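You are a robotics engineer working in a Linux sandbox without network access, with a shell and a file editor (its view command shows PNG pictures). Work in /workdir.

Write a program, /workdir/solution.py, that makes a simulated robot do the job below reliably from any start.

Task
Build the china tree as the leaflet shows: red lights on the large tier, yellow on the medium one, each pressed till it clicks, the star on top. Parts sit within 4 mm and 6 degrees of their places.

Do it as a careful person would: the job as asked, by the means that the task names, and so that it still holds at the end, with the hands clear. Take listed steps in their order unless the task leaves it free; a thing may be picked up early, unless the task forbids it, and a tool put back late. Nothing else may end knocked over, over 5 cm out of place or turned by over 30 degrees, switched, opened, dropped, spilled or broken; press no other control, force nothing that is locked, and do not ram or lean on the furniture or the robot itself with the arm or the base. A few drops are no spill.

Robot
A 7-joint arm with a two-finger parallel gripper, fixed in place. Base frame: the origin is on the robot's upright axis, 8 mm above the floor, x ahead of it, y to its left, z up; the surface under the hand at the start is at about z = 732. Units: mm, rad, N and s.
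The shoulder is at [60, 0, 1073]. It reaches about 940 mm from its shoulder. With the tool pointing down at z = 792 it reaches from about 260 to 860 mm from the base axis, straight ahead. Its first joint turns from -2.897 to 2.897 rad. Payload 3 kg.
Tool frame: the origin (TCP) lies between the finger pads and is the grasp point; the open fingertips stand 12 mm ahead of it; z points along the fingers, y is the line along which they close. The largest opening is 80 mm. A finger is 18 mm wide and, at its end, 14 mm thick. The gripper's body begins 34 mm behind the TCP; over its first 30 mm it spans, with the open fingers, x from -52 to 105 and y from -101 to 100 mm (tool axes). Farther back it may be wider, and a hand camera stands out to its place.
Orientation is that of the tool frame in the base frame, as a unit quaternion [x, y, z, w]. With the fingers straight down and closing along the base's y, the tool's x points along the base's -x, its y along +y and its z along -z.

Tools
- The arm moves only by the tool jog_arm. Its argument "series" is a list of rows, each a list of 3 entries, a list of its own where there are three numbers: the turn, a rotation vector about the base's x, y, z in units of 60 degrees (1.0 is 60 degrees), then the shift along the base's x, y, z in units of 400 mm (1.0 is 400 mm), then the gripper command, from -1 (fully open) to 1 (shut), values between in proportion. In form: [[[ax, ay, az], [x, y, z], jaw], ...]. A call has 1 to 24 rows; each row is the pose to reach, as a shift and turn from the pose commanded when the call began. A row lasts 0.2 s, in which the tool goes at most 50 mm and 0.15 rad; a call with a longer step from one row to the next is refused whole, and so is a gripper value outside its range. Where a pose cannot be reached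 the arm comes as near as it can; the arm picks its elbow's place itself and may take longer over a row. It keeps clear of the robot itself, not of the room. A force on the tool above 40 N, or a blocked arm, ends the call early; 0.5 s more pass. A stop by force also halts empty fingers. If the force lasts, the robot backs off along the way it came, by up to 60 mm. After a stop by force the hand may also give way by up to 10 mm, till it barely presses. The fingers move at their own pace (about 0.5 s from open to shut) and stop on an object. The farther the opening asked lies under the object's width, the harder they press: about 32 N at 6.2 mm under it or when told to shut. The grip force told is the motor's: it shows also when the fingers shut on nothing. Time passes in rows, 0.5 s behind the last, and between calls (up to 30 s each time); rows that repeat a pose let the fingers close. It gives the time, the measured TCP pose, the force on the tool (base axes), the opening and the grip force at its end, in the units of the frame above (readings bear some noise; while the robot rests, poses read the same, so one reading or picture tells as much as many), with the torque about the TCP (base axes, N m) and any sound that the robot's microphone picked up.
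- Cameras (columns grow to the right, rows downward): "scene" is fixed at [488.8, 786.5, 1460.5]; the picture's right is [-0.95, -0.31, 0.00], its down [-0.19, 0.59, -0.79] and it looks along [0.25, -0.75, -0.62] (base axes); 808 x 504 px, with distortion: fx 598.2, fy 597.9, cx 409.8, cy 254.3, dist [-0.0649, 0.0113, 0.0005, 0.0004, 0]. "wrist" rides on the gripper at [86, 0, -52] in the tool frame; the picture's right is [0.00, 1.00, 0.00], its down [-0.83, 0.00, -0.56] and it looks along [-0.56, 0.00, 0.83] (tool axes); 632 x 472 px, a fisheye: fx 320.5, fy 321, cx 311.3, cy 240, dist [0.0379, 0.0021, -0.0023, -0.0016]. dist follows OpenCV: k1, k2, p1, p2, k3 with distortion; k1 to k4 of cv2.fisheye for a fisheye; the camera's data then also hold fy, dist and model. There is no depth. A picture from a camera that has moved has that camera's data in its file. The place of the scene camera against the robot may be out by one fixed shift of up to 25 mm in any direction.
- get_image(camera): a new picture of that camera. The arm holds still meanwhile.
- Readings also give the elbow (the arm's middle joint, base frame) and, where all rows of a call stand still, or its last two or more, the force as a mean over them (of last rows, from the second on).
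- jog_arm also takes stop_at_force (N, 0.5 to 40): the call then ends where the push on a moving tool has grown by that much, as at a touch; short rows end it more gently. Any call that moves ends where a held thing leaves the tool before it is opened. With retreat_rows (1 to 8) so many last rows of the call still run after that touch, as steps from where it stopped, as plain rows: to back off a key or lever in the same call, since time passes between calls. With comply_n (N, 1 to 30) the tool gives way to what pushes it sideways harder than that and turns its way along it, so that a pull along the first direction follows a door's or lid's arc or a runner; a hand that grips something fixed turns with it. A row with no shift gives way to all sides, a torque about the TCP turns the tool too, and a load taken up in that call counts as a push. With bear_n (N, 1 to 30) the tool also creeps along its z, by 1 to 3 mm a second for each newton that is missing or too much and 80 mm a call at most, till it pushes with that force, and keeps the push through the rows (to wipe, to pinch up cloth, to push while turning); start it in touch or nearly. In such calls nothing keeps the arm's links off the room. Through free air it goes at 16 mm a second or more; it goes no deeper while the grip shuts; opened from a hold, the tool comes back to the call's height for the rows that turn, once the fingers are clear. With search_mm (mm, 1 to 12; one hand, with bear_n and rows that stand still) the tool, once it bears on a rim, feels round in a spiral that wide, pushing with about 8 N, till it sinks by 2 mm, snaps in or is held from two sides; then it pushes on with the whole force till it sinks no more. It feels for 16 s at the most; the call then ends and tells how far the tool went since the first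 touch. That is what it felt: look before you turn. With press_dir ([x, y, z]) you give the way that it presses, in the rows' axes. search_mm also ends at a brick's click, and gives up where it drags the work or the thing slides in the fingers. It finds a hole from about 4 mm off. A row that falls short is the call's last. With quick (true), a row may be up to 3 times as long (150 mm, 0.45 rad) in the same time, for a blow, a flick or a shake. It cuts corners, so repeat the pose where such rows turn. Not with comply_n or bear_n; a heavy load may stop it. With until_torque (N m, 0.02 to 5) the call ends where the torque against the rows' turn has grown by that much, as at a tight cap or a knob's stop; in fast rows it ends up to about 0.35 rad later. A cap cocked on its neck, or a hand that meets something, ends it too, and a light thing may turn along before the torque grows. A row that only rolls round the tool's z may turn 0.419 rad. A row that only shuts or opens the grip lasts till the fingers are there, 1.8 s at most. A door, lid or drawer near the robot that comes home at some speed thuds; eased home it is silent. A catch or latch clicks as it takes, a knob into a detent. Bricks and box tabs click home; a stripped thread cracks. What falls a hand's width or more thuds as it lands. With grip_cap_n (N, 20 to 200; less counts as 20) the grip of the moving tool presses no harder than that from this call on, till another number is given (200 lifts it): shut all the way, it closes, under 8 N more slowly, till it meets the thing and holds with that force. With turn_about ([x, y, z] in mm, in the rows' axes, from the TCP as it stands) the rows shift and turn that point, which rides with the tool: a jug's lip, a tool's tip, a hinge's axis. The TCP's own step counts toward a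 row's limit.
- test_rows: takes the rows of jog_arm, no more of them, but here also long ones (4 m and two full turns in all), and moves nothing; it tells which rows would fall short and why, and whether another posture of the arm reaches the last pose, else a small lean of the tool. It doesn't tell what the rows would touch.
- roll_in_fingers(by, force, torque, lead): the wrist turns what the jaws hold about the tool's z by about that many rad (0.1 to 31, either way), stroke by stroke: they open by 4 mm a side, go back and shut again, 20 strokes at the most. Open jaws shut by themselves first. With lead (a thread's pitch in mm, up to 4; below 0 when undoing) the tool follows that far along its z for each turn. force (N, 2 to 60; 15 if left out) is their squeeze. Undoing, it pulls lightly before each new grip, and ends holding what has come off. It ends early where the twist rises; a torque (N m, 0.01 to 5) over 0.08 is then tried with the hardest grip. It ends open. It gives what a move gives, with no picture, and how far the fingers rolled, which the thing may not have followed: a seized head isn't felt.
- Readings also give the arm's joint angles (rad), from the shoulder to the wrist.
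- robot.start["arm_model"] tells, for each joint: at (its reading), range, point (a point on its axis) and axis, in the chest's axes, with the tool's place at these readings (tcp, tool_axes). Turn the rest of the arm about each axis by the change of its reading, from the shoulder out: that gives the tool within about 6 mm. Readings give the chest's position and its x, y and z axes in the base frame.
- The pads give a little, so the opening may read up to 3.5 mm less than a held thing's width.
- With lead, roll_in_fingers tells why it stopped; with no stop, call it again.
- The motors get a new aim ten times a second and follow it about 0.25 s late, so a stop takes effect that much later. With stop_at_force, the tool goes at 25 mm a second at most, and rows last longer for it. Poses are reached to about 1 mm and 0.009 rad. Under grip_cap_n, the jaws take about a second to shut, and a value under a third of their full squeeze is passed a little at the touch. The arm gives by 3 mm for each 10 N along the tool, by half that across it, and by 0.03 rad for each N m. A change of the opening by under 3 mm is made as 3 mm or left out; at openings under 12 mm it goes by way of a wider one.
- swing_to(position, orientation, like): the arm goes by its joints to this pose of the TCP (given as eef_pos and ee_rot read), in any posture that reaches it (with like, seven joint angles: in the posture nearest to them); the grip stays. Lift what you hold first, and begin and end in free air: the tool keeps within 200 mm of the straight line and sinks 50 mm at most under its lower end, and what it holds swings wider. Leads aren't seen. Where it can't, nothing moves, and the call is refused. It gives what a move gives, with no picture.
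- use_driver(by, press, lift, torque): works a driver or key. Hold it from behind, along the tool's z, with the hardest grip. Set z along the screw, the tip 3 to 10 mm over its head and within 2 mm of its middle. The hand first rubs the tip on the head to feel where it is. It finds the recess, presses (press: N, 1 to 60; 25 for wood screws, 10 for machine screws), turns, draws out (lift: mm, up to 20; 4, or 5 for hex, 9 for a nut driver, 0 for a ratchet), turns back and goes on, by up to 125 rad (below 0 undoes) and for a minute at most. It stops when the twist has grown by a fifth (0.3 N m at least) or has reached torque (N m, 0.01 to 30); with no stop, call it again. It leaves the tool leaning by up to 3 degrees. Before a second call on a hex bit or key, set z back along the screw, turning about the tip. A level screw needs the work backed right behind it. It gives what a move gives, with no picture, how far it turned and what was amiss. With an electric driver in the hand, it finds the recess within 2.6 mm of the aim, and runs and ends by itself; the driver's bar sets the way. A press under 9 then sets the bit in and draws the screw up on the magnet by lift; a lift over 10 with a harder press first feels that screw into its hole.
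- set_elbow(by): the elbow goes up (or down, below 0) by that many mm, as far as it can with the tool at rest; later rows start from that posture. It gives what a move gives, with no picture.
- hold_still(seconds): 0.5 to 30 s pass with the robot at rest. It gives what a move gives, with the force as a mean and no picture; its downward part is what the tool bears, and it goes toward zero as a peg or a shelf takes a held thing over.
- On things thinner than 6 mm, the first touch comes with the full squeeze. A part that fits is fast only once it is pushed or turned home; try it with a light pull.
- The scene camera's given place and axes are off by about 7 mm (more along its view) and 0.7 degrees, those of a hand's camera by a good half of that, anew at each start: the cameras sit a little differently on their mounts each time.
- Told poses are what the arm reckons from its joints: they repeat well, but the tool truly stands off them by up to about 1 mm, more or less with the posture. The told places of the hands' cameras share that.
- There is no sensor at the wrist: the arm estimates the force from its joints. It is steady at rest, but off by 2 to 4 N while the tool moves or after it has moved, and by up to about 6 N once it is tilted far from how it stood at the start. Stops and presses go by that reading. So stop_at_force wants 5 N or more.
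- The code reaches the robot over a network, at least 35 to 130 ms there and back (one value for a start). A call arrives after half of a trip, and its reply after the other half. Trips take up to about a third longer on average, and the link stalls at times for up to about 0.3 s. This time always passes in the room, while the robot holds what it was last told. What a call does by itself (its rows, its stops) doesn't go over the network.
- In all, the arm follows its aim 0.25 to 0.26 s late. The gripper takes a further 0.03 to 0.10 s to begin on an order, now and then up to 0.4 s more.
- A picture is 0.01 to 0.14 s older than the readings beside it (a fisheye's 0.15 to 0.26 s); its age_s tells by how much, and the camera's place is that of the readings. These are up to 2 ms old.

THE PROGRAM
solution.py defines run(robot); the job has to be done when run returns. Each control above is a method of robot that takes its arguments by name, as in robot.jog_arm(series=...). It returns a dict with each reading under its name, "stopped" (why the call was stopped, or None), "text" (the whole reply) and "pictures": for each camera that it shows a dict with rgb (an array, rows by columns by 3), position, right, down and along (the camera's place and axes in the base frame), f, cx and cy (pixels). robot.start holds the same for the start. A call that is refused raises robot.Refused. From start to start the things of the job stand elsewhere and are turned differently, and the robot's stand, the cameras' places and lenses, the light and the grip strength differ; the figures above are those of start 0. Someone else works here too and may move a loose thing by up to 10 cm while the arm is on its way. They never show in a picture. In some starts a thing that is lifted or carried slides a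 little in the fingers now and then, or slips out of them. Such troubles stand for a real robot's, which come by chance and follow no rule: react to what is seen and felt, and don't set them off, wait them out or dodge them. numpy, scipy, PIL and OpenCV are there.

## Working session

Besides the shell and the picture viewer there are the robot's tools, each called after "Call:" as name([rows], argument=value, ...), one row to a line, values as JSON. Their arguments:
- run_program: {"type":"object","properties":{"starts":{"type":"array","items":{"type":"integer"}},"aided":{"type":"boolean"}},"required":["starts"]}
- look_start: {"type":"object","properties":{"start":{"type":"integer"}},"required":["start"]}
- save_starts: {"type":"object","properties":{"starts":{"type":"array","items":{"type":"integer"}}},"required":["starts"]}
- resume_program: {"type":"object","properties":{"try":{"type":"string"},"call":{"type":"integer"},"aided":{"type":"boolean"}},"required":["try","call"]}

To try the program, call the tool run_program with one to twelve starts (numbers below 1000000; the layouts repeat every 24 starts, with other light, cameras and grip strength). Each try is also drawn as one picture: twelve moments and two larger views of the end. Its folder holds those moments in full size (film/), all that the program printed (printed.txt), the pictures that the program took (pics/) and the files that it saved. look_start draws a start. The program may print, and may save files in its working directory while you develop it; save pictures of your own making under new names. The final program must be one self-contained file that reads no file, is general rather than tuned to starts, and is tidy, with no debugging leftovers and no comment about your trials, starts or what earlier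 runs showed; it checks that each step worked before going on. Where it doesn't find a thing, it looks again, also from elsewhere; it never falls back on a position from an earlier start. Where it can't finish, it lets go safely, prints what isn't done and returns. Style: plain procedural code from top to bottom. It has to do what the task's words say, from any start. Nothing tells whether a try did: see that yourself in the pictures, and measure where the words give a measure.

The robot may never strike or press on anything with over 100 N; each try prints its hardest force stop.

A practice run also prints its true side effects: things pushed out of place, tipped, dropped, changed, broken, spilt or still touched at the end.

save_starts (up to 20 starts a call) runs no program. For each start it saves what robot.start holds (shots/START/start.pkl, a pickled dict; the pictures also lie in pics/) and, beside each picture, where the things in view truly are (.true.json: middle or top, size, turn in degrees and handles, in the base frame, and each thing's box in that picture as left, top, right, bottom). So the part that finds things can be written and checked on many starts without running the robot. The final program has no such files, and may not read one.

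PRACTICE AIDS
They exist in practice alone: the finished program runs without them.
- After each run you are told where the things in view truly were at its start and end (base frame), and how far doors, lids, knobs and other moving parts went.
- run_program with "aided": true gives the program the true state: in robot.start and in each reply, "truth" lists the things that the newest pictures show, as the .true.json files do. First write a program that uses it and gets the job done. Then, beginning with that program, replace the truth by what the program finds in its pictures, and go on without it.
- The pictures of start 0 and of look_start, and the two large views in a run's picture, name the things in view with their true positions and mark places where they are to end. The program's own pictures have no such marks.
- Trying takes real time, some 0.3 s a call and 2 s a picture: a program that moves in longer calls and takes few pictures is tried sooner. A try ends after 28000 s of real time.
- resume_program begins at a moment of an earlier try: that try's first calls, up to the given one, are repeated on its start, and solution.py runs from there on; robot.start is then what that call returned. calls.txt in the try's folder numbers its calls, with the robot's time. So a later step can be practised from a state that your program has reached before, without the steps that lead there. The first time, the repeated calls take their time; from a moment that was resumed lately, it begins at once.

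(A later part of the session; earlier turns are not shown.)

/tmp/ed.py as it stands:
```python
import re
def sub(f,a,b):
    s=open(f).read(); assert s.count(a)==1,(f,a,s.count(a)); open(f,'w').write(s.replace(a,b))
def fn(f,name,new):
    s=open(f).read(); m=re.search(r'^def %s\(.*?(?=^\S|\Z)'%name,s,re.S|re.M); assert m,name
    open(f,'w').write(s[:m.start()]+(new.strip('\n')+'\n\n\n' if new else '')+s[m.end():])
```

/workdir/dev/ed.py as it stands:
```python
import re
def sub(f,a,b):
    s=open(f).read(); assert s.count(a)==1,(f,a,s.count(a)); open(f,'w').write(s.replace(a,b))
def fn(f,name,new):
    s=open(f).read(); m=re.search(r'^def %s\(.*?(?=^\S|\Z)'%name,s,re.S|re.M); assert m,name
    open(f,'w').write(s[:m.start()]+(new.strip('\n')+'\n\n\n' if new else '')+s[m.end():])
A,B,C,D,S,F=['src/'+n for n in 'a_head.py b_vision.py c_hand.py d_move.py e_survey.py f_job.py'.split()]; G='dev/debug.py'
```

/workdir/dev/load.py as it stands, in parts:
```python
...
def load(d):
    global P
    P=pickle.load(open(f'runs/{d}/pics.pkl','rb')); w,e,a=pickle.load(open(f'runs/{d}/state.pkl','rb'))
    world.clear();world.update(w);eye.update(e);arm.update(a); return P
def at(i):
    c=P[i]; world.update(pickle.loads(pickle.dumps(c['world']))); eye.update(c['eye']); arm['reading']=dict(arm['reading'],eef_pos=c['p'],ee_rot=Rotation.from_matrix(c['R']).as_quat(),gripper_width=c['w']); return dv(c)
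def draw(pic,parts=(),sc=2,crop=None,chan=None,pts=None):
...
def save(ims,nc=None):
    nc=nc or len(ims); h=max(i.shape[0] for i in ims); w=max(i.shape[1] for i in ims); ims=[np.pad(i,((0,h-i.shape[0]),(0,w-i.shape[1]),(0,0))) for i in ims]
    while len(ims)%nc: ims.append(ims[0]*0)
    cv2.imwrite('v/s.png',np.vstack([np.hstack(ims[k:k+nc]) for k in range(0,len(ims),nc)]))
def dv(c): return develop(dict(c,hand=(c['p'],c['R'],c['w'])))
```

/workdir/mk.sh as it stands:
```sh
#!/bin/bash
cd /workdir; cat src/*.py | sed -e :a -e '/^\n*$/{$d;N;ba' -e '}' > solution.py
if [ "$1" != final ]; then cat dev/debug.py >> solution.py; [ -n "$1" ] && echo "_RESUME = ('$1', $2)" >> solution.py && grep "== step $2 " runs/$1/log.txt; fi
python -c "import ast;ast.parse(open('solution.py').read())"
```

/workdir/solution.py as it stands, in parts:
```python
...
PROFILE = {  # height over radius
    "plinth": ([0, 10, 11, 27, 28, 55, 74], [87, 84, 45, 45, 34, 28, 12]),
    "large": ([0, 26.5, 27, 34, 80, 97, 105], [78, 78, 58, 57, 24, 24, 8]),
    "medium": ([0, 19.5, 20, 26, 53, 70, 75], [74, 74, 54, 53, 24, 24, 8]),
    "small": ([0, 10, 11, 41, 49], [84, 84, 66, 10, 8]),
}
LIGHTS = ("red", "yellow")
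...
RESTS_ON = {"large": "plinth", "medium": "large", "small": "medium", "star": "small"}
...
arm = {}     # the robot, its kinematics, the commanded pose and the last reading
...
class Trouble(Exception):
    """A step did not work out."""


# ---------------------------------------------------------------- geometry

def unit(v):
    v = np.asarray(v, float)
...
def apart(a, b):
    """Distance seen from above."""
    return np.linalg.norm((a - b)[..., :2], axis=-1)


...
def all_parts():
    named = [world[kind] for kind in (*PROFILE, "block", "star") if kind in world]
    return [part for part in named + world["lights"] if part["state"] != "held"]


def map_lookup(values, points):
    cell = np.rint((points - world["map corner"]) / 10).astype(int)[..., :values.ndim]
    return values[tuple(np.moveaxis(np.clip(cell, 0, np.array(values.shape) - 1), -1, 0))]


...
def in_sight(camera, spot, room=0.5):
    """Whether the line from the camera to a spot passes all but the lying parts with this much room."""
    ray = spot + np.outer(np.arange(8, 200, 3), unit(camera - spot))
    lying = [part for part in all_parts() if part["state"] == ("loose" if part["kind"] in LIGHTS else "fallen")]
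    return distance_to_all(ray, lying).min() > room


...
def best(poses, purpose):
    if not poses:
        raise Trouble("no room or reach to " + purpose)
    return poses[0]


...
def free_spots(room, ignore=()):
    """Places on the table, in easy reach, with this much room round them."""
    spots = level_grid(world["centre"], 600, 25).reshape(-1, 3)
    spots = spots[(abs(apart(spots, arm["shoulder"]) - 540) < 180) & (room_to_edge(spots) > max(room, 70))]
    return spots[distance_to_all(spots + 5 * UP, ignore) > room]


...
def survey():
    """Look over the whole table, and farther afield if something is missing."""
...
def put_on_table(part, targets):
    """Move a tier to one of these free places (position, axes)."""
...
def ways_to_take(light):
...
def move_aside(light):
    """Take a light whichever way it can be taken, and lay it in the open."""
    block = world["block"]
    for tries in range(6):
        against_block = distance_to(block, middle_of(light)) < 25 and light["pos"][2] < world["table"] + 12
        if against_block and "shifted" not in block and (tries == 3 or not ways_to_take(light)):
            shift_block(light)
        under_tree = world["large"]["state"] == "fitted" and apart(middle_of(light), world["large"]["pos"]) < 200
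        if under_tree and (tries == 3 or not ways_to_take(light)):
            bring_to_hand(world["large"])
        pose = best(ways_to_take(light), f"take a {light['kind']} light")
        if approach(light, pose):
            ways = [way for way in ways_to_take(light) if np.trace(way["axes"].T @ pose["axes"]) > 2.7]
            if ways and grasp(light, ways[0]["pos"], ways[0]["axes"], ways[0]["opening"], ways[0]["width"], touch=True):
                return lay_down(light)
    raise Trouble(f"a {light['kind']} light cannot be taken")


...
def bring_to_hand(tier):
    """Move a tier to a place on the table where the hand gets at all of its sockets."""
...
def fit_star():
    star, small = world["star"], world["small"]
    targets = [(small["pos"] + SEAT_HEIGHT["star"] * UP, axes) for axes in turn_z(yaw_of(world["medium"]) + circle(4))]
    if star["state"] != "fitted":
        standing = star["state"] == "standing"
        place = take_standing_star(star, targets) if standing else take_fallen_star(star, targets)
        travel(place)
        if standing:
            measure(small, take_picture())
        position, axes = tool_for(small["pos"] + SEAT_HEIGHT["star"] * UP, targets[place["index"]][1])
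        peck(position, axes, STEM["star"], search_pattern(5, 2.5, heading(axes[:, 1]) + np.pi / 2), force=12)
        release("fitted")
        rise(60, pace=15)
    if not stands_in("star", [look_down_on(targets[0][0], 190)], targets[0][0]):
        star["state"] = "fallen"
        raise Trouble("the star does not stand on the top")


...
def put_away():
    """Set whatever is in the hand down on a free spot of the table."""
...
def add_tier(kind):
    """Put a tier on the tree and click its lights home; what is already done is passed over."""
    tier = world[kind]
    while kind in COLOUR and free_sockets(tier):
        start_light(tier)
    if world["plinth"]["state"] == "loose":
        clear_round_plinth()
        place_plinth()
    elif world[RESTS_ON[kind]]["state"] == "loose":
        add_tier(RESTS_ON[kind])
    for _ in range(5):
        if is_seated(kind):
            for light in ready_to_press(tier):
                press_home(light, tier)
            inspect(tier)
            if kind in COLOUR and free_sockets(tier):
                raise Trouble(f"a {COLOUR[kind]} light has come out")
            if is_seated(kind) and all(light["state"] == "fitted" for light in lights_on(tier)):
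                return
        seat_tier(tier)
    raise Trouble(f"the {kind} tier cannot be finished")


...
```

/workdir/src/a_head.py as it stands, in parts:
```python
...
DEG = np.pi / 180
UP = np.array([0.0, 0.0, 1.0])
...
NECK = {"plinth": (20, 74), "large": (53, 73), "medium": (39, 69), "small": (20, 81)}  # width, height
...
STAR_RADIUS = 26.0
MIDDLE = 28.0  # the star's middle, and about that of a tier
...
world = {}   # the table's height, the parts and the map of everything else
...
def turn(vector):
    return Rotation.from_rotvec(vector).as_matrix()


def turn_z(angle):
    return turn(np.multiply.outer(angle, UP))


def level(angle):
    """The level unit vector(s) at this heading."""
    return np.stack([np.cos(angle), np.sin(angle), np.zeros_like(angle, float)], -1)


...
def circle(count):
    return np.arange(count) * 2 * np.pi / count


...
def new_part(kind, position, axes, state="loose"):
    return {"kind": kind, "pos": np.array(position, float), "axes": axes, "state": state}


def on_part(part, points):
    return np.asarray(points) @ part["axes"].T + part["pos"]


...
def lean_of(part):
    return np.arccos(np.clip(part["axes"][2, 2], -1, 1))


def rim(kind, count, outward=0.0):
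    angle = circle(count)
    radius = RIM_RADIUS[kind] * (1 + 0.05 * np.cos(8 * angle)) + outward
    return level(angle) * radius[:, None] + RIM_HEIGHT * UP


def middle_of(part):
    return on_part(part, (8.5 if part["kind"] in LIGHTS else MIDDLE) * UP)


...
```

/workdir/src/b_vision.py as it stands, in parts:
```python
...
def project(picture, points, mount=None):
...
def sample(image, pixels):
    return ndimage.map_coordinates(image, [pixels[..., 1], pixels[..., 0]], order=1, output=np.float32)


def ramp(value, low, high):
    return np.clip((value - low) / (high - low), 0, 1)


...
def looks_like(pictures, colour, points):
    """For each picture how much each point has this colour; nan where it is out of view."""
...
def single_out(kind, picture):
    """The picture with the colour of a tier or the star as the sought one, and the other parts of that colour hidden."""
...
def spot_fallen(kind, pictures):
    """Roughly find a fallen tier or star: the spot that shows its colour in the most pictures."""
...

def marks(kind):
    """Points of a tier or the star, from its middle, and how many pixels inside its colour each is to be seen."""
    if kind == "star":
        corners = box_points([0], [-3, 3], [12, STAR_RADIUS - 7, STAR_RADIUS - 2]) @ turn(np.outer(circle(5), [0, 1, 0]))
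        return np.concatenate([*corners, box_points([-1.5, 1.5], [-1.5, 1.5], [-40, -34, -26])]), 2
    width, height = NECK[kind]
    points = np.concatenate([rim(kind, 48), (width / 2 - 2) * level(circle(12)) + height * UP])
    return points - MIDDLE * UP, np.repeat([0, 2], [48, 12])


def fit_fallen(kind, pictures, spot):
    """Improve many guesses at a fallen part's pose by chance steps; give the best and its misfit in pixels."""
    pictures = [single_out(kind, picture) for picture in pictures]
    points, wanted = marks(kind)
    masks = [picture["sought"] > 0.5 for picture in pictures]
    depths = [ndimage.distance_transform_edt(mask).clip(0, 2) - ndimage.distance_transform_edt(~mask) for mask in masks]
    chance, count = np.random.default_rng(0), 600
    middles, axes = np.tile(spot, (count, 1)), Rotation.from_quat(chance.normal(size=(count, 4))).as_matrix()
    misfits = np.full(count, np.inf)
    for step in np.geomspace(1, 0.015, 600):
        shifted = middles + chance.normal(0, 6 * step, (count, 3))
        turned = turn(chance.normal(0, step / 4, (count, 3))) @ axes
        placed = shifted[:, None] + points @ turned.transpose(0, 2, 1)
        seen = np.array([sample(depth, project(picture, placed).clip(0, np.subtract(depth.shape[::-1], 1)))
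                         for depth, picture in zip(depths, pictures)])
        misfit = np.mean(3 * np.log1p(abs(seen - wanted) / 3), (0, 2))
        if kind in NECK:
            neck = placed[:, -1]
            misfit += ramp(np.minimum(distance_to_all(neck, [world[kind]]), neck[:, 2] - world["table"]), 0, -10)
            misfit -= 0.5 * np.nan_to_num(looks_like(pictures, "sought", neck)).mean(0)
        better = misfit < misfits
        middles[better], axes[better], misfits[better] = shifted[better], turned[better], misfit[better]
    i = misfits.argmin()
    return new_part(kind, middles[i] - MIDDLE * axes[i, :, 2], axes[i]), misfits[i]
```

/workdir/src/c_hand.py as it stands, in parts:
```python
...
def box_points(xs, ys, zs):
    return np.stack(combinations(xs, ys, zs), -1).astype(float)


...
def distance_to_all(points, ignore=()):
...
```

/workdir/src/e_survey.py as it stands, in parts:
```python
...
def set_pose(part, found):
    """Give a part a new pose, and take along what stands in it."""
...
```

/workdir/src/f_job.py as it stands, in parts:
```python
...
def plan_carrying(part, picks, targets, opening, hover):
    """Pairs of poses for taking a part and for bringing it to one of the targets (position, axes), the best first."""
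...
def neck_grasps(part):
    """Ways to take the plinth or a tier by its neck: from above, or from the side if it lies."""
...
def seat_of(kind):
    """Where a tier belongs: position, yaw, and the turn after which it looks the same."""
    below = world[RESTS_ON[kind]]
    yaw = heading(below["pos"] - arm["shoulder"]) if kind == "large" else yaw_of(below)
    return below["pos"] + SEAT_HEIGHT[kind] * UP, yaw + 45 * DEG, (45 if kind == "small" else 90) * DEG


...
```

Call:
resume_program(try="034_start8", call=537, aided=true)

```text
start 8: the program ran to its end; ended at 1000 s after 130 calls; force stops 0; side effects: none; picture: runs/041_start8/film.png
truly, at the start (base frame, mm): china tree plinth middle [482.0, 673.0, 780.0], turned 37.0 degrees; large tree tier middle [179.0, 794.0, 776.0], turned 143.0 degrees; medium tree tier middle [625.0, 558.0, 774.0], turned -38.0 degrees; small tree tier middle [777.0, 473.0, 779.0], turned 129.0 degrees; tree star middle [615.0, 374.0, 777.0], turned -38.0 degrees; red tree light middle [330.0, 632.0, 743.0], turned 106.0 degrees; red tree light middle [300.0, 471.0, 743.0], turned 174.0 degrees; red tree light middle [237.0, 557.0, 743.0], turned 25.0 degrees; red tree light middle [353.0, 548.0, 743.0], turned 144.0 degrees; yellow tree light middle [385.0, 491.0, 743.0], turned 19.0 degrees; yellow tree light middle [425.0, 242.0, 743.0], turned -61.0 degrees; yellow tree light middle [529.0, 317.0, 743.0], turned 137.0 degrees; yellow tree light middle [354.0, 400.0, 743.0], turned -100.0 degrees
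truly, at the end (base frame, mm): china tree plinth middle [461.0, 637.0, 780.0], turned 37.0 degrees; large tree tier middle [462.0, 638.0, 810.0], turned 148.0 degrees; medium tree tier middle [462.0, 638.0, 866.0], turned -32.0 degrees; small tree tier middle [354.0, 401.0, 763.0], turned 56.0 degrees; tree star middle [616.0, 374.0, 777.0], turned -38.0 degrees; red tree light middle [442.0, 725.0, 804.0], turned 157.0 degrees; red tree light middle [375.0, 618.0, 804.0], turned 177.0 degrees; red tree light middle [481.0, 551.0, 804.0], turned -107.0 degrees; yellow tree light middle [409.0, 671.0, 862.0], turned 154.0 degrees; yellow tree light middle [495.0, 690.0, 862.0], turned 103.0 degrees; yellow tree light middle [515.0, 605.0, 862.0], turned -16.0 degrees; yellow tree light middle [429.0, 585.0, 862.0], turned -47.0 degrees; drilled teak block middle [551.0, 424.0, 747.0], turned -38.0 degrees
the small tier: the small part slipped out of the fingers
the small tier: no room or reach to move the small part
the small tier: no room or reach to move the small part
the small tier: no room or reach to move the small part
the small tier: no room or reach to move the small part
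Not done: the small tier, the star
```

```bash
cd /workdir && grep -e FORCED -e '!!' -e fit_fallen -e Error -e peck -e grasp -e 'fit ' runs/041_start8/log.txt | sed 's/  */ /g' | cut -c1-170
```

```text
 9 grasp small@[777.2 472.7 736.5]/38.5/0.4 [777.2 472.7 819.8] 40 20 -> True 
 9 FORCED medium [-22, 0, 95] 0
 16 !! seat_tier small@[781.2 470.6 736.9]/35.0/0.0 Trouble('the small part slipped out of the fingers')
 48 fit_fallen small <3> [352.2 407.6 771.9] -> small@[314.5 416.7 768.3]/-23.1/108.0 0.76 true[ 2.7 -0. 7.7] y56.0 t114
 48 !! seat_tier small@[314.5 416.7 768.3]/-23.1/108.0 Trouble('no room or reach to move the small part')
 75 fit_fallen small <3> [352.2 407.6 771.9] -> small@[314.8 416.7 769.9]/-22.8/108.9 0.73 true[ 2.5 -0.3 6.7] y56.0 t114
 75 !! seat_tier small@[314.8 416.7 769.9]/-22.8/108.9 Trouble('no room or reach to move the small part')
 102 fit_fallen small <3> [352.2 407.6 771.9] -> small@[314.8 416.4 768.3]/-23.1/107.7 0.75 true[2.4 0.3 7.5] y56.0 t114
 102 !! seat_tier small@[314.8 416.4 768.3]/-23.1/107.7 Trouble('no room or reach to move the small part')
 129 fit_fallen small <3> [352.2 407.6 771.9] -> small@[314.5 417.2 767.1]/-23.3/106.7 0.74 true[ 2.5 -0.3 8. ] y56.0 t114
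 129 !! seat_tier small@[314.5 417.2 767.1]/-23.3/106.7 Trouble('no room or reach to move the small part')
```

```bash
cd /workdir && cat > /tmp/e.py <<'E'
exec(open('dev/ed.py').read())
fn(B,'marks','''
def marks(kind):
    """Points of a tier or the star, from its middle. Those on its colour's border face one way; the others lie inside."""
    if kind == "star":
        corners = box_points([0], [-3, 3], [12, STAR_RADIUS - 7, STAR_RADIUS - 2]) @ turn(np.outer(circle(5), [0, 1, 0]))
        points = np.concatenate([*corners, box_points([-1.5, 1.5], [-1.5, 1.5], [-40, -34, -26])])
        return points, np.zeros_like(points)
    width, height = NECK[kind]
    points = np.concatenate([rim(kind, 48), (width / 2 - 2) * level(circle(12)) + height * UP])
    return points - MIDDLE * UP, np.pad(level(circle(48)) + 0.4 * UP, ((0, 12), (0, 0)))
''')
fn(B,'fit_fallen','''
def fit_fallen(kind, pictures, spot):
    """Improve many guesses at a fallen part's pose by chance steps; give the best and its misfit in pixels."""
    pictures = [single_out(kind, picture) for picture in pictures]
    masks = [picture["sought"] > 0.5 for picture in pictures]
    depths = [ndimage.distance_transform_edt(mask).clip(0, 2) - ndimage.distance_transform_edt(~mask) for mask in masks]
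    points, facing = marks(kind)

    def misfit(middles, axes):
        placed, total = middles[:, None] + points @ axes.transpose(0, 2, 1), 0
        for depth, picture in zip(depths, pictures):
            seen = sample(depth, project(picture, placed).clip(0, np.subtract(depth.shape[::-1], 1)))
            hidden = np.sum((picture["position"] - placed) * (facing @ axes.transpose(0, 2, 1)), -1) < 0
            error = np.where(hidden, 1, np.where(facing.any(1), abs(seen), 2 - seen))
            total += 3 * np.log1p(error / 3).mean(1) / len(pictures)
        if kind in NECK:
            neck = placed[:, -1]
            total += ramp(np.minimum(distance_to_all(neck, [world[kind]]), neck[:, 2] - world["table"]), 0, -10)
            total -= 0.5 * np.nan_to_num(looks_like(pictures, "sought", neck)).mean(0)
        return total

    chance, count = np.random.default_rng(0), 600
    middles, axes = np.tile(spot, (count, 1)), Rotation.from_quat(chance.normal(size=(count, 4))).as_matrix()
    misfits = misfit(middles, axes)
    for step in np.geomspace(1, 0.015, 600):
        shifted = middles + chance.normal(0, 6 * step, (count, 3))
        turned = turn(chance.normal(0, step / 4, (count, 3))) @ axes
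        tried = misfit(shifted, turned)
        better = tried < misfits
        middles[better], axes[better], misfits[better] = shifted[better], turned[better], tried[better]
    i = misfits.argmin()
    return new_part(kind, middles[i] - MIDDLE * axes[i, :, 2], axes[i]), misfits[i]
''')
E
python /tmp/e.py; cat > /tmp/a.py <<'E'
exec(open('dev/load.py').read())
for r,n in (('040_start8',48),('040_start8',91),('041_start8',48),('041_start8',129)):
    load(r); i=[k for k,c in enumerate(P) if c['tag']==f'c{n}'][0]; at(i); s=spot_fallen('small',[dv(c) for c in P[i-8:i-2]]); ov=[dv(c) for c in P[i-2:i+1]]; t=time.time(); f,q=fit_fallen('small',ov,s); print(on_part(f,42*UP),lean_of(f)/DEG,q,time.time()-t,[(t['centre'],t['tilt']) for t in P[i]['truth'] if 'small' in t['name']])
S=world['small']; set_pose(S,f); G=neck_grasps(S); print(len(G))
pos,yaw,per=seat_of('small'); T=[(pos,turn_z(a)) for a in yaw+np.arange(0,6.28,per)]
for g in G[:20]:
    pl=plan_carrying(S,[g],T,40,70); print(g['pos'],g['axes'][2],round(g['cost'],1),[(p['axes'][2],round(p['cost'],1)) for _,p in pl])
E
python /tmp/a.py | sed 's/  */ /g'
```

```text
[460.34 638.96 923.54] 0.8934964698466485 0.02404815 8.545353412628174 [([460.0, 639.0, 925.0], 0)]
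[435.66 586.89 911.96] 54.02218081693295 0.15207595 8.72588300704956 [([435.0, 587.0, 912.0], 54)]
[360.88 397.23 782.08] 177.37293234376185 0.18187356 8.210063695907593 [([354.0, 401.0, 763.0], 114)]
[357.07 396.57 786.35] 175.598465485355 0.18204618 8.254558801651001 [([354.0, 401.0, 763.0], 114)]
0
```

```bash
cd /workdir && cat > /tmp/b.py <<'E'
exec(open('dev/load.py').read())
load('041_start8'); i=[k for k,c in enumerate(P) if c['tag']=='c48'][0]; at(i); ov=[dv(c) for c in P[i-2:i+1]]
ax=turn_z(-23*DEG)@turn([0,114*DEG,0])@turn_z(22.5*DEG); f=new_part('small',np.array([354,401,763])-42*ax[:,2],ax); ims=[]
for p in ov:
    u=project(p,middle_of(f)); cr=(u[0]-100,u[1]-100,u[0]+100,u[1]+100); ims+=[draw(p,[],1.3,crop=cr,pts=on_part(f,marks('small')[0]+28*UP)),draw(p,[],1.3,crop=cr,chan='green')]
save(ims)
E
python /tmp/b.py
```

```text
(no output)
```

View /workdir/v/s.png

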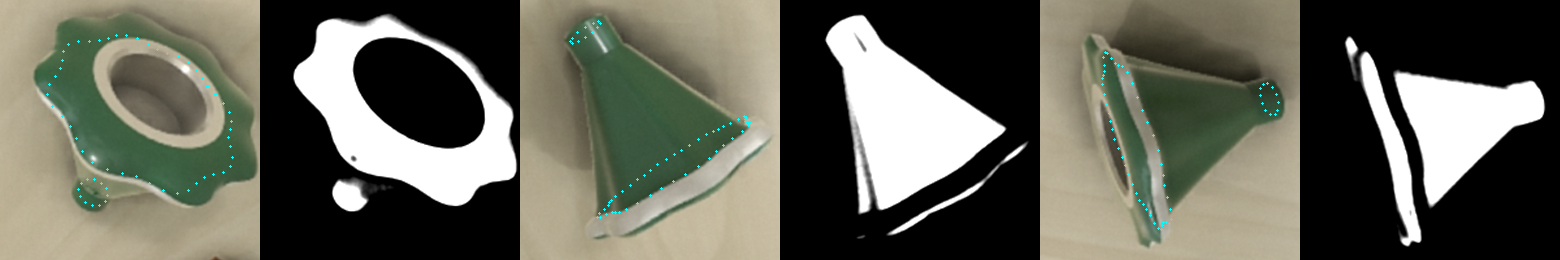

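```bash
cd /workdir && cat > /tmp/e.py <<'E'
exec(open('dev/ed.py').read())
sub(B,"np.where(hidden, 1, ","np.where(hidden, 2, ")
sub(B,"level(circle(48)) + 0.4 * UP","level(circle(48)) + 1.5 * UP")
sub(B,'''            total -= 0.5 *''','''            total += ramp(axes[:, 2, 2], -0.7, -0.8) - 0.5 *''')
E
python /tmp/e.py; python /tmp/a.py | sed 's/  */ /g'
```

```text
[459.93 638.63 923.04] 1.1418138816238363 0.31446052 8.91553282737732 [([460.0, 639.0, 925.0], 0)]
[435.69 587.06 911.08] 55.39714702973256 0.41412115 8.866147756576538 [([435.0, 587.0, 912.0], 54)]
[338.75 405.4 767.92] 127.7958852821697 0.71203566 8.531952142715454 [([354.0, 401.0, 763.0], 114)]
[355.56 401.54 763.53] 111.96949046434457 0.7225504 8.876607656478882 [([354.0, 401.0, 763.0], 114)]
15
[385.24 386.83 751.75] [-0.03 0.02 -1. ] 9.8 [(array([ 0.94, -0. , 0.34]), np.float64(3.3))]
[383.62 387.63 752.58] [ 0.14 0.02 -0.99] 10.8 []
[386.71 386.1 753.05] [-0.21 0.02 -0.98] 11.1 [(array([ 0.98, -0. , 0.17]), np.float64(1.6))]
[387.97 385.48 753.92] [-0.37 0.02 -0.93] 11.8 [(array([ 1., -0., -0.]), np.float64(1.5))]
[388.97 384.98 754.35] [-0.53 0.02 -0.85] 12.0 [(array([ 0.98, -0. , -0.17]), np.float64(1.4))]
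[385.24 386.83 758.21] [-0.04 -0.22 -0.97] 16.9 [(array([ 0.94, -0. , 0.34]), np.float64(5.3))]
[383.62 387.63 758.87] [ 0.13 -0.22 -0.97] 18.0 []
[385.24 386.83 751.75] [ 0.03 -0.02 -1. ] 18.1 []
[388.97 384.98 754.35] [ 0.53 -0.02 -0.85] 18.2 [(array([-0.98, 0. , -0.17]), np.float64(1.3))]
[389.7 384.62 754.31] [ 0.67 -0.02 -0.74] 18.6 [(array([-0.94, 0. , -0.34]), np.float64(1.0))]
[386.71 386.1 753.05] [ 0.21 -0.02 -0.98] 18.7 []
[387.97 385.48 753.92] [ 0.37 -0.02 -0.93] 18.8 [(array([-1., 0., 0.]), np.float64(4.7))]
[383.62 387.63 752.58] [-0.14 -0.02 -0.99] 20.3 []
[385.24 386.83 758.21] [ 0.04 0.22 -0.97] 25.2 []
[383.62 387.63 758.87] [-0.13 0.22 -0.97] 28.5 []
```

```bash
cd /workdir && cat > /tmp/e.py <<'E'
exec(open('dev/ed.py').read())
sub(B,'''    points = np.concatenate([rim(kind, 48), (width / 2 - 2) * level(circle(12)) + height * UP])
    return points - MIDDLE * UP, np.pad(level(circle(48)) + 1.5 * UP, ((0, 12), (0, 0)))''','''    points = [rim(kind, 48), rim(kind, 16, 7.5) - 8.5 * UP, (width / 2 - 2) * level(circle(12)) + height * UP]
    facing = [level(circle(48)) + 1.5 * UP, level(circle(16)) - 5 * UP, np.zeros((12, 3))]
    return np.concatenate(points) - MIDDLE * UP, np.concatenate(facing)''')
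E
python /tmp/e.py; sed -i "s/('041_start8',129)/('041_start8',75),('041_start8',102),('041_start8',129)/" /tmp/a.py; python /tmp/a.py | sed 's/  */ /g' | head -7
```

```text
[460.11 637.89 922.86] 1.1163431542215378 0.473328 10.52604365348816 [([460.0, 639.0, 925.0], 0)]
[435.65 587. 910.89] 55.58796147685813 0.5432818 10.405632019042969 [([435.0, 587.0, 912.0], 54)]
[355.37 401.08 763.36] 112.37478592737705 0.7896594 10.569076538085938 [([354.0, 401.0, 763.0], 114)]
[355.07 400.84 763.76] 112.56428999687544 0.7907772 10.812461137771606 [([354.0, 401.0, 763.0], 114)]
[355.4 399.86 763.37] 111.76177527579064 0.79090464 10.152596473693848 [([354.0, 401.0, 763.0], 114)]
[355.18 400.48 763.74] 112.03916636714466 0.78612614 10.382622480392456 [([354.0, 401.0, 763.0], 114)]
20
```

```bash
cd /workdir && ./mk.sh 034_start8 4; echo "_SLIPS=[('small','medium',[-22,0,95],0)]" >> solution.py
```

```text
 537 == step 4 the small tier
```

Call:
resume_program(try="034_start8", call=537, aided=true)

```text
start 8: the program ran to its end; ended at 1019 s after 130 calls; force stops 0; side effects: none; picture: runs/042_start8/film.png
truly, at the start (base frame, mm): china tree plinth middle [482.0, 673.0, 780.0], turned 37.0 degrees; large tree tier middle [179.0, 794.0, 776.0], turned 143.0 degrees; medium tree tier middle [625.0, 558.0, 774.0], turned -38.0 degrees; small tree tier middle [777.0, 473.0, 779.0], turned 129.0 degrees; tree star middle [615.0, 374.0, 777.0], turned -38.0 degrees; red tree light middle [330.0, 632.0, 743.0], turned 106.0 degrees; red tree light middle [300.0, 471.0, 743.0], turned 174.0 degrees; red tree light middle [237.0, 557.0, 743.0], turned 25.0 degrees; red tree light middle [353.0, 548.0, 743.0], turned 144.0 degrees; yellow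 tree light middle [385.0, 491.0, 743.0], turned 19.0 degrees; yellow tree light middle [425.0, 242.0, 743.0], turned -61.0 degrees; yellow tree light middle [529.0, 317.0, 743.0], turned 137.0 degrees; yellow tree light middle [354.0, 400.0, 743.0], turned -100.0 degrees
truly, at the end (base frame, mm): china tree plinth middle [461.0, 637.0, 780.0], turned 37.0 degrees; large tree tier middle [462.0, 638.0, 810.0], turned 148.0 degrees; medium tree tier middle [462.0, 638.0, 866.0], turned -32.0 degrees; small tree tier middle [333.0, 494.0, 763.0], turned 63.0 degrees; tree star middle [615.0, 374.0, 777.0], turned -38.0 degrees; red tree light middle [442.0, 725.0, 804.0], turned 157.0 degrees; red tree light middle [375.0, 618.0, 804.0], turned 177.0 degrees; red tree light middle [481.0, 551.0, 804.0], turned -107.0 degrees; red tree light middle [548.0, 658.0, 804.0], turned 42.0 degrees; yellow tree light middle [409.0, 671.0, 862.0], turned 154.0 degrees; yellow tree light middle [495.0, 690.0, 862.0], turned 103.0 degrees; yellow tree light middle [515.0, 605.0, 862.0], turned -16.0 degrees; yellow tree light middle [429.0, 585.0, 862.0], turned -49.0 degrees; drilled teak block middle [551.0, 424.0, 747.0], turned -38.0 degrees
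the small tier: the small part slipped out of the fingers
the small tier: no room or reach to move the small part
the small tier: no room or reach to move the small part
the small tier: no room or reach to move the small part
the small tier: no room or reach to move the small part
Not done: the small tier, the star
```

```bash
cd /workdir && grep -e FORCED -e '!!' -e fit_fallen -e Error -e peck -e grasp -e 'fit ' -e '~~' runs/042_start8/log.txt | sed 's/  */ /g' | cut -c1-170 | head -30
```

```text
 9 grasp small@[777.2 472.7 736.5]/38.5/0.4 [777.2 472.7 819.8] 40 20 -> True 
 9 FORCED medium [-22, 0, 95] 0
 13 ~~ in hand jog_arm small [-201.3 -20.3 98.9] 143.0 140 80.0
 16 !! seat_tier small@[781.2 470.6 736.9]/35.0/0.0 Trouble('the small part slipped out of the fingers')
 48 fit_fallen small <3> [332.2 497.6 771.9] -> small@[297.7 505.4 780.1]/-18.8/112.6 0.8323206 true[-1.4 1. -1. ] y63.0 t114
 48 !! seat_tier small@[297.7 505.4 780.1]/-18.8/112.6 Trouble('no room or reach to move the small part')
 75 fit_fallen small <3> [332.2 497.6 771.9] -> small@[297.8 505.7 780.3]/-18.8/112.9 0.8048785 true[-1.4 0.8 -0.9] y63.0 t114
 75 !! seat_tier small@[297.8 505.7 780.3]/-18.8/112.9 Trouble('no room or reach to move the small part')
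 102 fit_fallen small <3> [332.2 497.6 771.9] -> small@[297.4 505. 779.8]/-18.2/112.5 0.8668629 true[-1.3 1.1 -0.8] y63.0 t114
 102 !! seat_tier small@[297.4 505. 779.8]/-18.2/112.5 Trouble('no room or reach to move the small part')
 129 fit_fallen small <3> [332.2 497.6 771.9] -> small@[297.8 504.9 779.7]/-18.3/112.3 0.8204838 true[-1.7 1.3 -0.7] y63.0 t114
 129 !! seat_tier small@[297.8 504.9 779.7]/-18.3/112.3 Trouble('no room or reach to move the small part')
```

```bash
cd /workdir && cat > /tmp/e.py <<'E'
exec(open('dev/ed.py').read())
sub(F,'''        under_tree = world["large"]["state"] == "fitted" and apart(middle_of(light), world["large"]["pos"]) < 200
        if under_tree and (tries == 3 or not ways_to_take(light)):
            bring_to_hand(world["large"])
''','')
sub(A,'''    """A step did not work out."""
''','''    """A step did not work out."""


class NoRoom(Trouble):
    """The hand cannot get at something."""
''')
sub(C,'raise Trouble("no room or reach to "','raise NoRoom("no room or reach to "')
fn(F,'attempt','''
def take_down():
    """Take the tiers off the tree again if they hem in something that lies beside it."""
    lying = [middle_of(part) for part in lying_parts()]
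    if not any(apart(spot, world["plinth"]["pos"]) < 230 for spot in lying):
        return
    for kind in ("small", "medium", "large"):
        if world[kind]["state"] == "fitted":
            spots = free_spots(PROFILE[kind][0][-1] + 20)
            spots = spots[np.argsort(-distance_to_all(spots + 5 * UP))[:8]]
            put_on_table(world[kind], [(spot, axes) for spot in spots for axes in turn_z(circle(8))])


def attempt(name, step, *arguments):
    """Do a step; after trouble, empty the hand, look over the table again and go on with it."""
    troubles = []
    while len(troubles) < 10 and (len(troubles) < 5 or len(set(map(str, troubles[-5:]))) > 1):
        try:
            if troubles:
                put_away()
            if troubles and step is not survey:
                survey()
                if [type(trouble) for trouble in troubles[-2:]] == [NoRoom, NoRoom]:
                    take_down()
            step(*arguments)
            return True
        except (Trouble, arm["robot"].Refused) as trouble:
            print(f"{name}: {trouble}")
            troubles.append(trouble)
    return False
''')
sub(C,'''    lying = [part for part in all_parts() if part["state"] == ("loose" if part["kind"] in LIGHTS else "fallen")]
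    return distance_to_all(ray, lying).min() > room''','''    return distance_to_all(ray, lying_parts()).min() > room''')
sub(C,'''def map_lookup(''','''def lying_parts():
    return [part for part in all_parts() if part["state"] == ("loose" if part["kind"] in LIGHTS else "fallen")]


def map_lookup(''')
sub(F,'''    lying = [middle_of(part) for part in lying_parts()]
    if not any(apart(spot, world["plinth"]["pos"]) < 230 for spot in lying):''','''    spots = [middle_of(part) for part in lying_parts()]
    if not any(apart(spot, world["plinth"]["pos"]) < 230 and spot[2] < world["table"] + 60 for spot in spots):''')
sub(F,'''    elif world[RESTS_ON[kind]]["state"] == "loose":
        add_tier(RESTS_ON[kind])''','''    elif world[RESTS_ON[kind]]["state"] != "fitted":
        add_tier(RESTS_ON[kind])''')
sub(F,'''    star, small = world["star"], world["small"]
''','''    star, small = world["star"], world["small"]
    if small["state"] != "fitted":
        add_tier("small")
''')
sub(S,'''    return spots[distance_to_all(spots + 5 * UP, ignore) > room]''','''    spots = spots[distance_to_all(spots + 5 * UP, ignore) > room] if len(spots) else spots
    if not len(spots):
        raise Trouble("there is no free place on the table")
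    return spots''')
E
python /tmp/e.py; ./mk.sh 034_start8 4; echo "_SLIPS=[('small','plinth',[-170,0,25],100)]" >> solution.py; sed -i "s/_SLIPS=.*/_SLIPS=[('small','medium',[-22,0,95],0)]/" solution.py
```

```text
 537 == step 4 the small tier
```

Call:
resume_program(try="034_start8", call=537, aided=true)

```text
start 8: the program ran to its end; ended at 1157 s after 189 calls; force stops 0; side effects: none; picture: runs/043_start8/film.png
truly, at the start (base frame, mm): china tree plinth middle [482.0, 673.0, 780.0], turned 37.0 degrees; large tree tier middle [179.0, 794.0, 776.0], turned 143.0 degrees; medium tree tier middle [625.0, 558.0, 774.0], turned -38.0 degrees; small tree tier middle [777.0, 473.0, 779.0], turned 129.0 degrees; tree star middle [615.0, 374.0, 777.0], turned -38.0 degrees; red tree light middle [330.0, 632.0, 743.0], turned 106.0 degrees; red tree light middle [300.0, 471.0, 743.0], turned 174.0 degrees; red tree light middle [237.0, 557.0, 743.0], turned 25.0 degrees; red tree light middle [353.0, 548.0, 743.0], turned 144.0 degrees; yellow tree light middle [385.0, 491.0, 743.0], turned 19.0 degrees; yellow tree light middle [425.0, 242.0, 743.0], turned -61.0 degrees; yellow tree light middle [529.0, 317.0, 743.0], turned 137.0 degrees; yellow tree light middle [354.0, 400.0, 743.0], turned -100.0 degrees
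truly, at the end (base frame, mm): china tree plinth middle [461.0, 637.0, 780.0], turned 37.0 degrees; large tree tier middle [462.0, 638.0, 810.0], turned 148.0 degrees; medium tree tier middle [461.0, 638.0, 866.0], turned -32.0 degrees; small tree tier middle [217.0, 673.0, 763.0], turned -110.0 degrees; tree star middle [615.0, 374.0, 777.0], turned -38.0 degrees; red tree light middle [442.0, 725.0, 804.0], turned 157.0 degrees; red tree light middle [375.0, 618.0, 804.0], turned 177.0 degrees; red tree light middle [482.0, 551.0, 804.0], turned -107.0 degrees; yellow tree light middle [409.0, 671.0, 862.0], turned 154.0 degrees; yellow tree light middle [494.0, 690.0, 862.0], turned 102.0 degrees; yellow tree light middle [514.0, 605.0, 862.0], turned -16.0 degrees; yellow tree light middle [428.0, 585.0, 862.0], turned -49.0 degrees; china tree leaflet middle [412.0, 1023.0, 869.0], turned -38.0 degrees
the small tier: the small part slipped out of the fingers
the small tier: the small part cannot be taken
the small tier: the small part cannot be taken
the small tier: the small part cannot be taken
the small tier: the small part cannot be taken
the small tier: the small part cannot be taken
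Not done: the small tier, the star
```

```bash
cd /workdir && grep -e FORCED -e '!!' -e fit_fallen -e Error -e peck -e grasp -e 'fit ' -e '~~' runs/043_start8/log.txt | sed 's/  */ /g' | cut -c1-170 | head -30
```

```text
 9 grasp small@[777.3 472.7 736.5]/38.4/0.4 [777.3 472.7 819.8] 40 20 -> True 
 9 FORCED medium [-22, 0, 95] 0
 13 ~~ in hand jog_arm small [-179.8 -227.9 126.7] -107.0 114 80.0
 16 !! seat_tier small@[781.2 470.6 736.9]/35.0/0.0 Trouble('the small part slipped out of the fingers')
 48 fit_fallen small <3> [217.2 672.6 781.9] -> small@[255.6 669.4 759.4]/173.4/99.2 0.84085274 true[-1.4 -1.2 10.3] y-107.0 t114
 53 grasp small@[255.6 669.4 759.4]/173.4/99.2 [177.6 678.4 752. ] 40 20 -> False 
 53 !! seat_tier small@[255.6 669.4 759.4]/173.4/99.2 Trouble('the small part cannot be taken')
 81 fit_fallen small <3> [217.2 672.6 781.9] -> small@[255.7 669.4 758.3]/173.1/99.1 0.8216884 true[-0.5 -1.4 11.3] y-107.0 t114
 87 grasp small@[255.7 669.4 758.3]/173.1/99.1 [177.8 678.9 752.9] 40 20 -> False 
 87 !! seat_tier small@[255.7 669.4 758.3]/173.1/99.1 Trouble('the small part cannot be taken')
 115 fit_fallen small <3> [217.2 672.6 781.9] -> small@[257. 668.9 758.7]/172.8/99.4 0.821306 true[-0.9 -1. 11.1] y-108.0 t114
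 120 grasp small@[257. 668.9 758.7]/172.8/99.4 [179.2 678.7 753. ] 40 20 -> False 
 120 !! seat_tier small@[257. 668.9 758.7]/172.8/99.4 Trouble('the small part cannot be taken')
 148 fit_fallen small <3> [217.2 672.6 781.9] -> small@[257.8 668.4 758.4]/172.1/99.6 0.82277024 true[-1.8 -1.1 11.6] y-109.0 t114
 154 grasp small@[257.8 668.4 758.4]/172.1/99.6 [180.2 679.2 752.5] 40 20 -> False 
 154 !! seat_tier small@[257.8 668.4 758.4]/172.1/99.6 Trouble('the small part cannot be taken')
 182 fit_fallen small <3> [217.2 672.6 781.9] -> small@[256.7 665.7 768. ]/168.2/105.1 0.82500005 true[-0. -1. 5.9] y-110.0 t114
 188 grasp small@[256.7 665.7 768. ]/168.2/105.1 [183.2 681. 755. ] 40 20 -> False 
 188 !! seat_tier small@[256.7 665.7 768. ]/168.2/105.1 Trouble('the small part cannot be taken')
```

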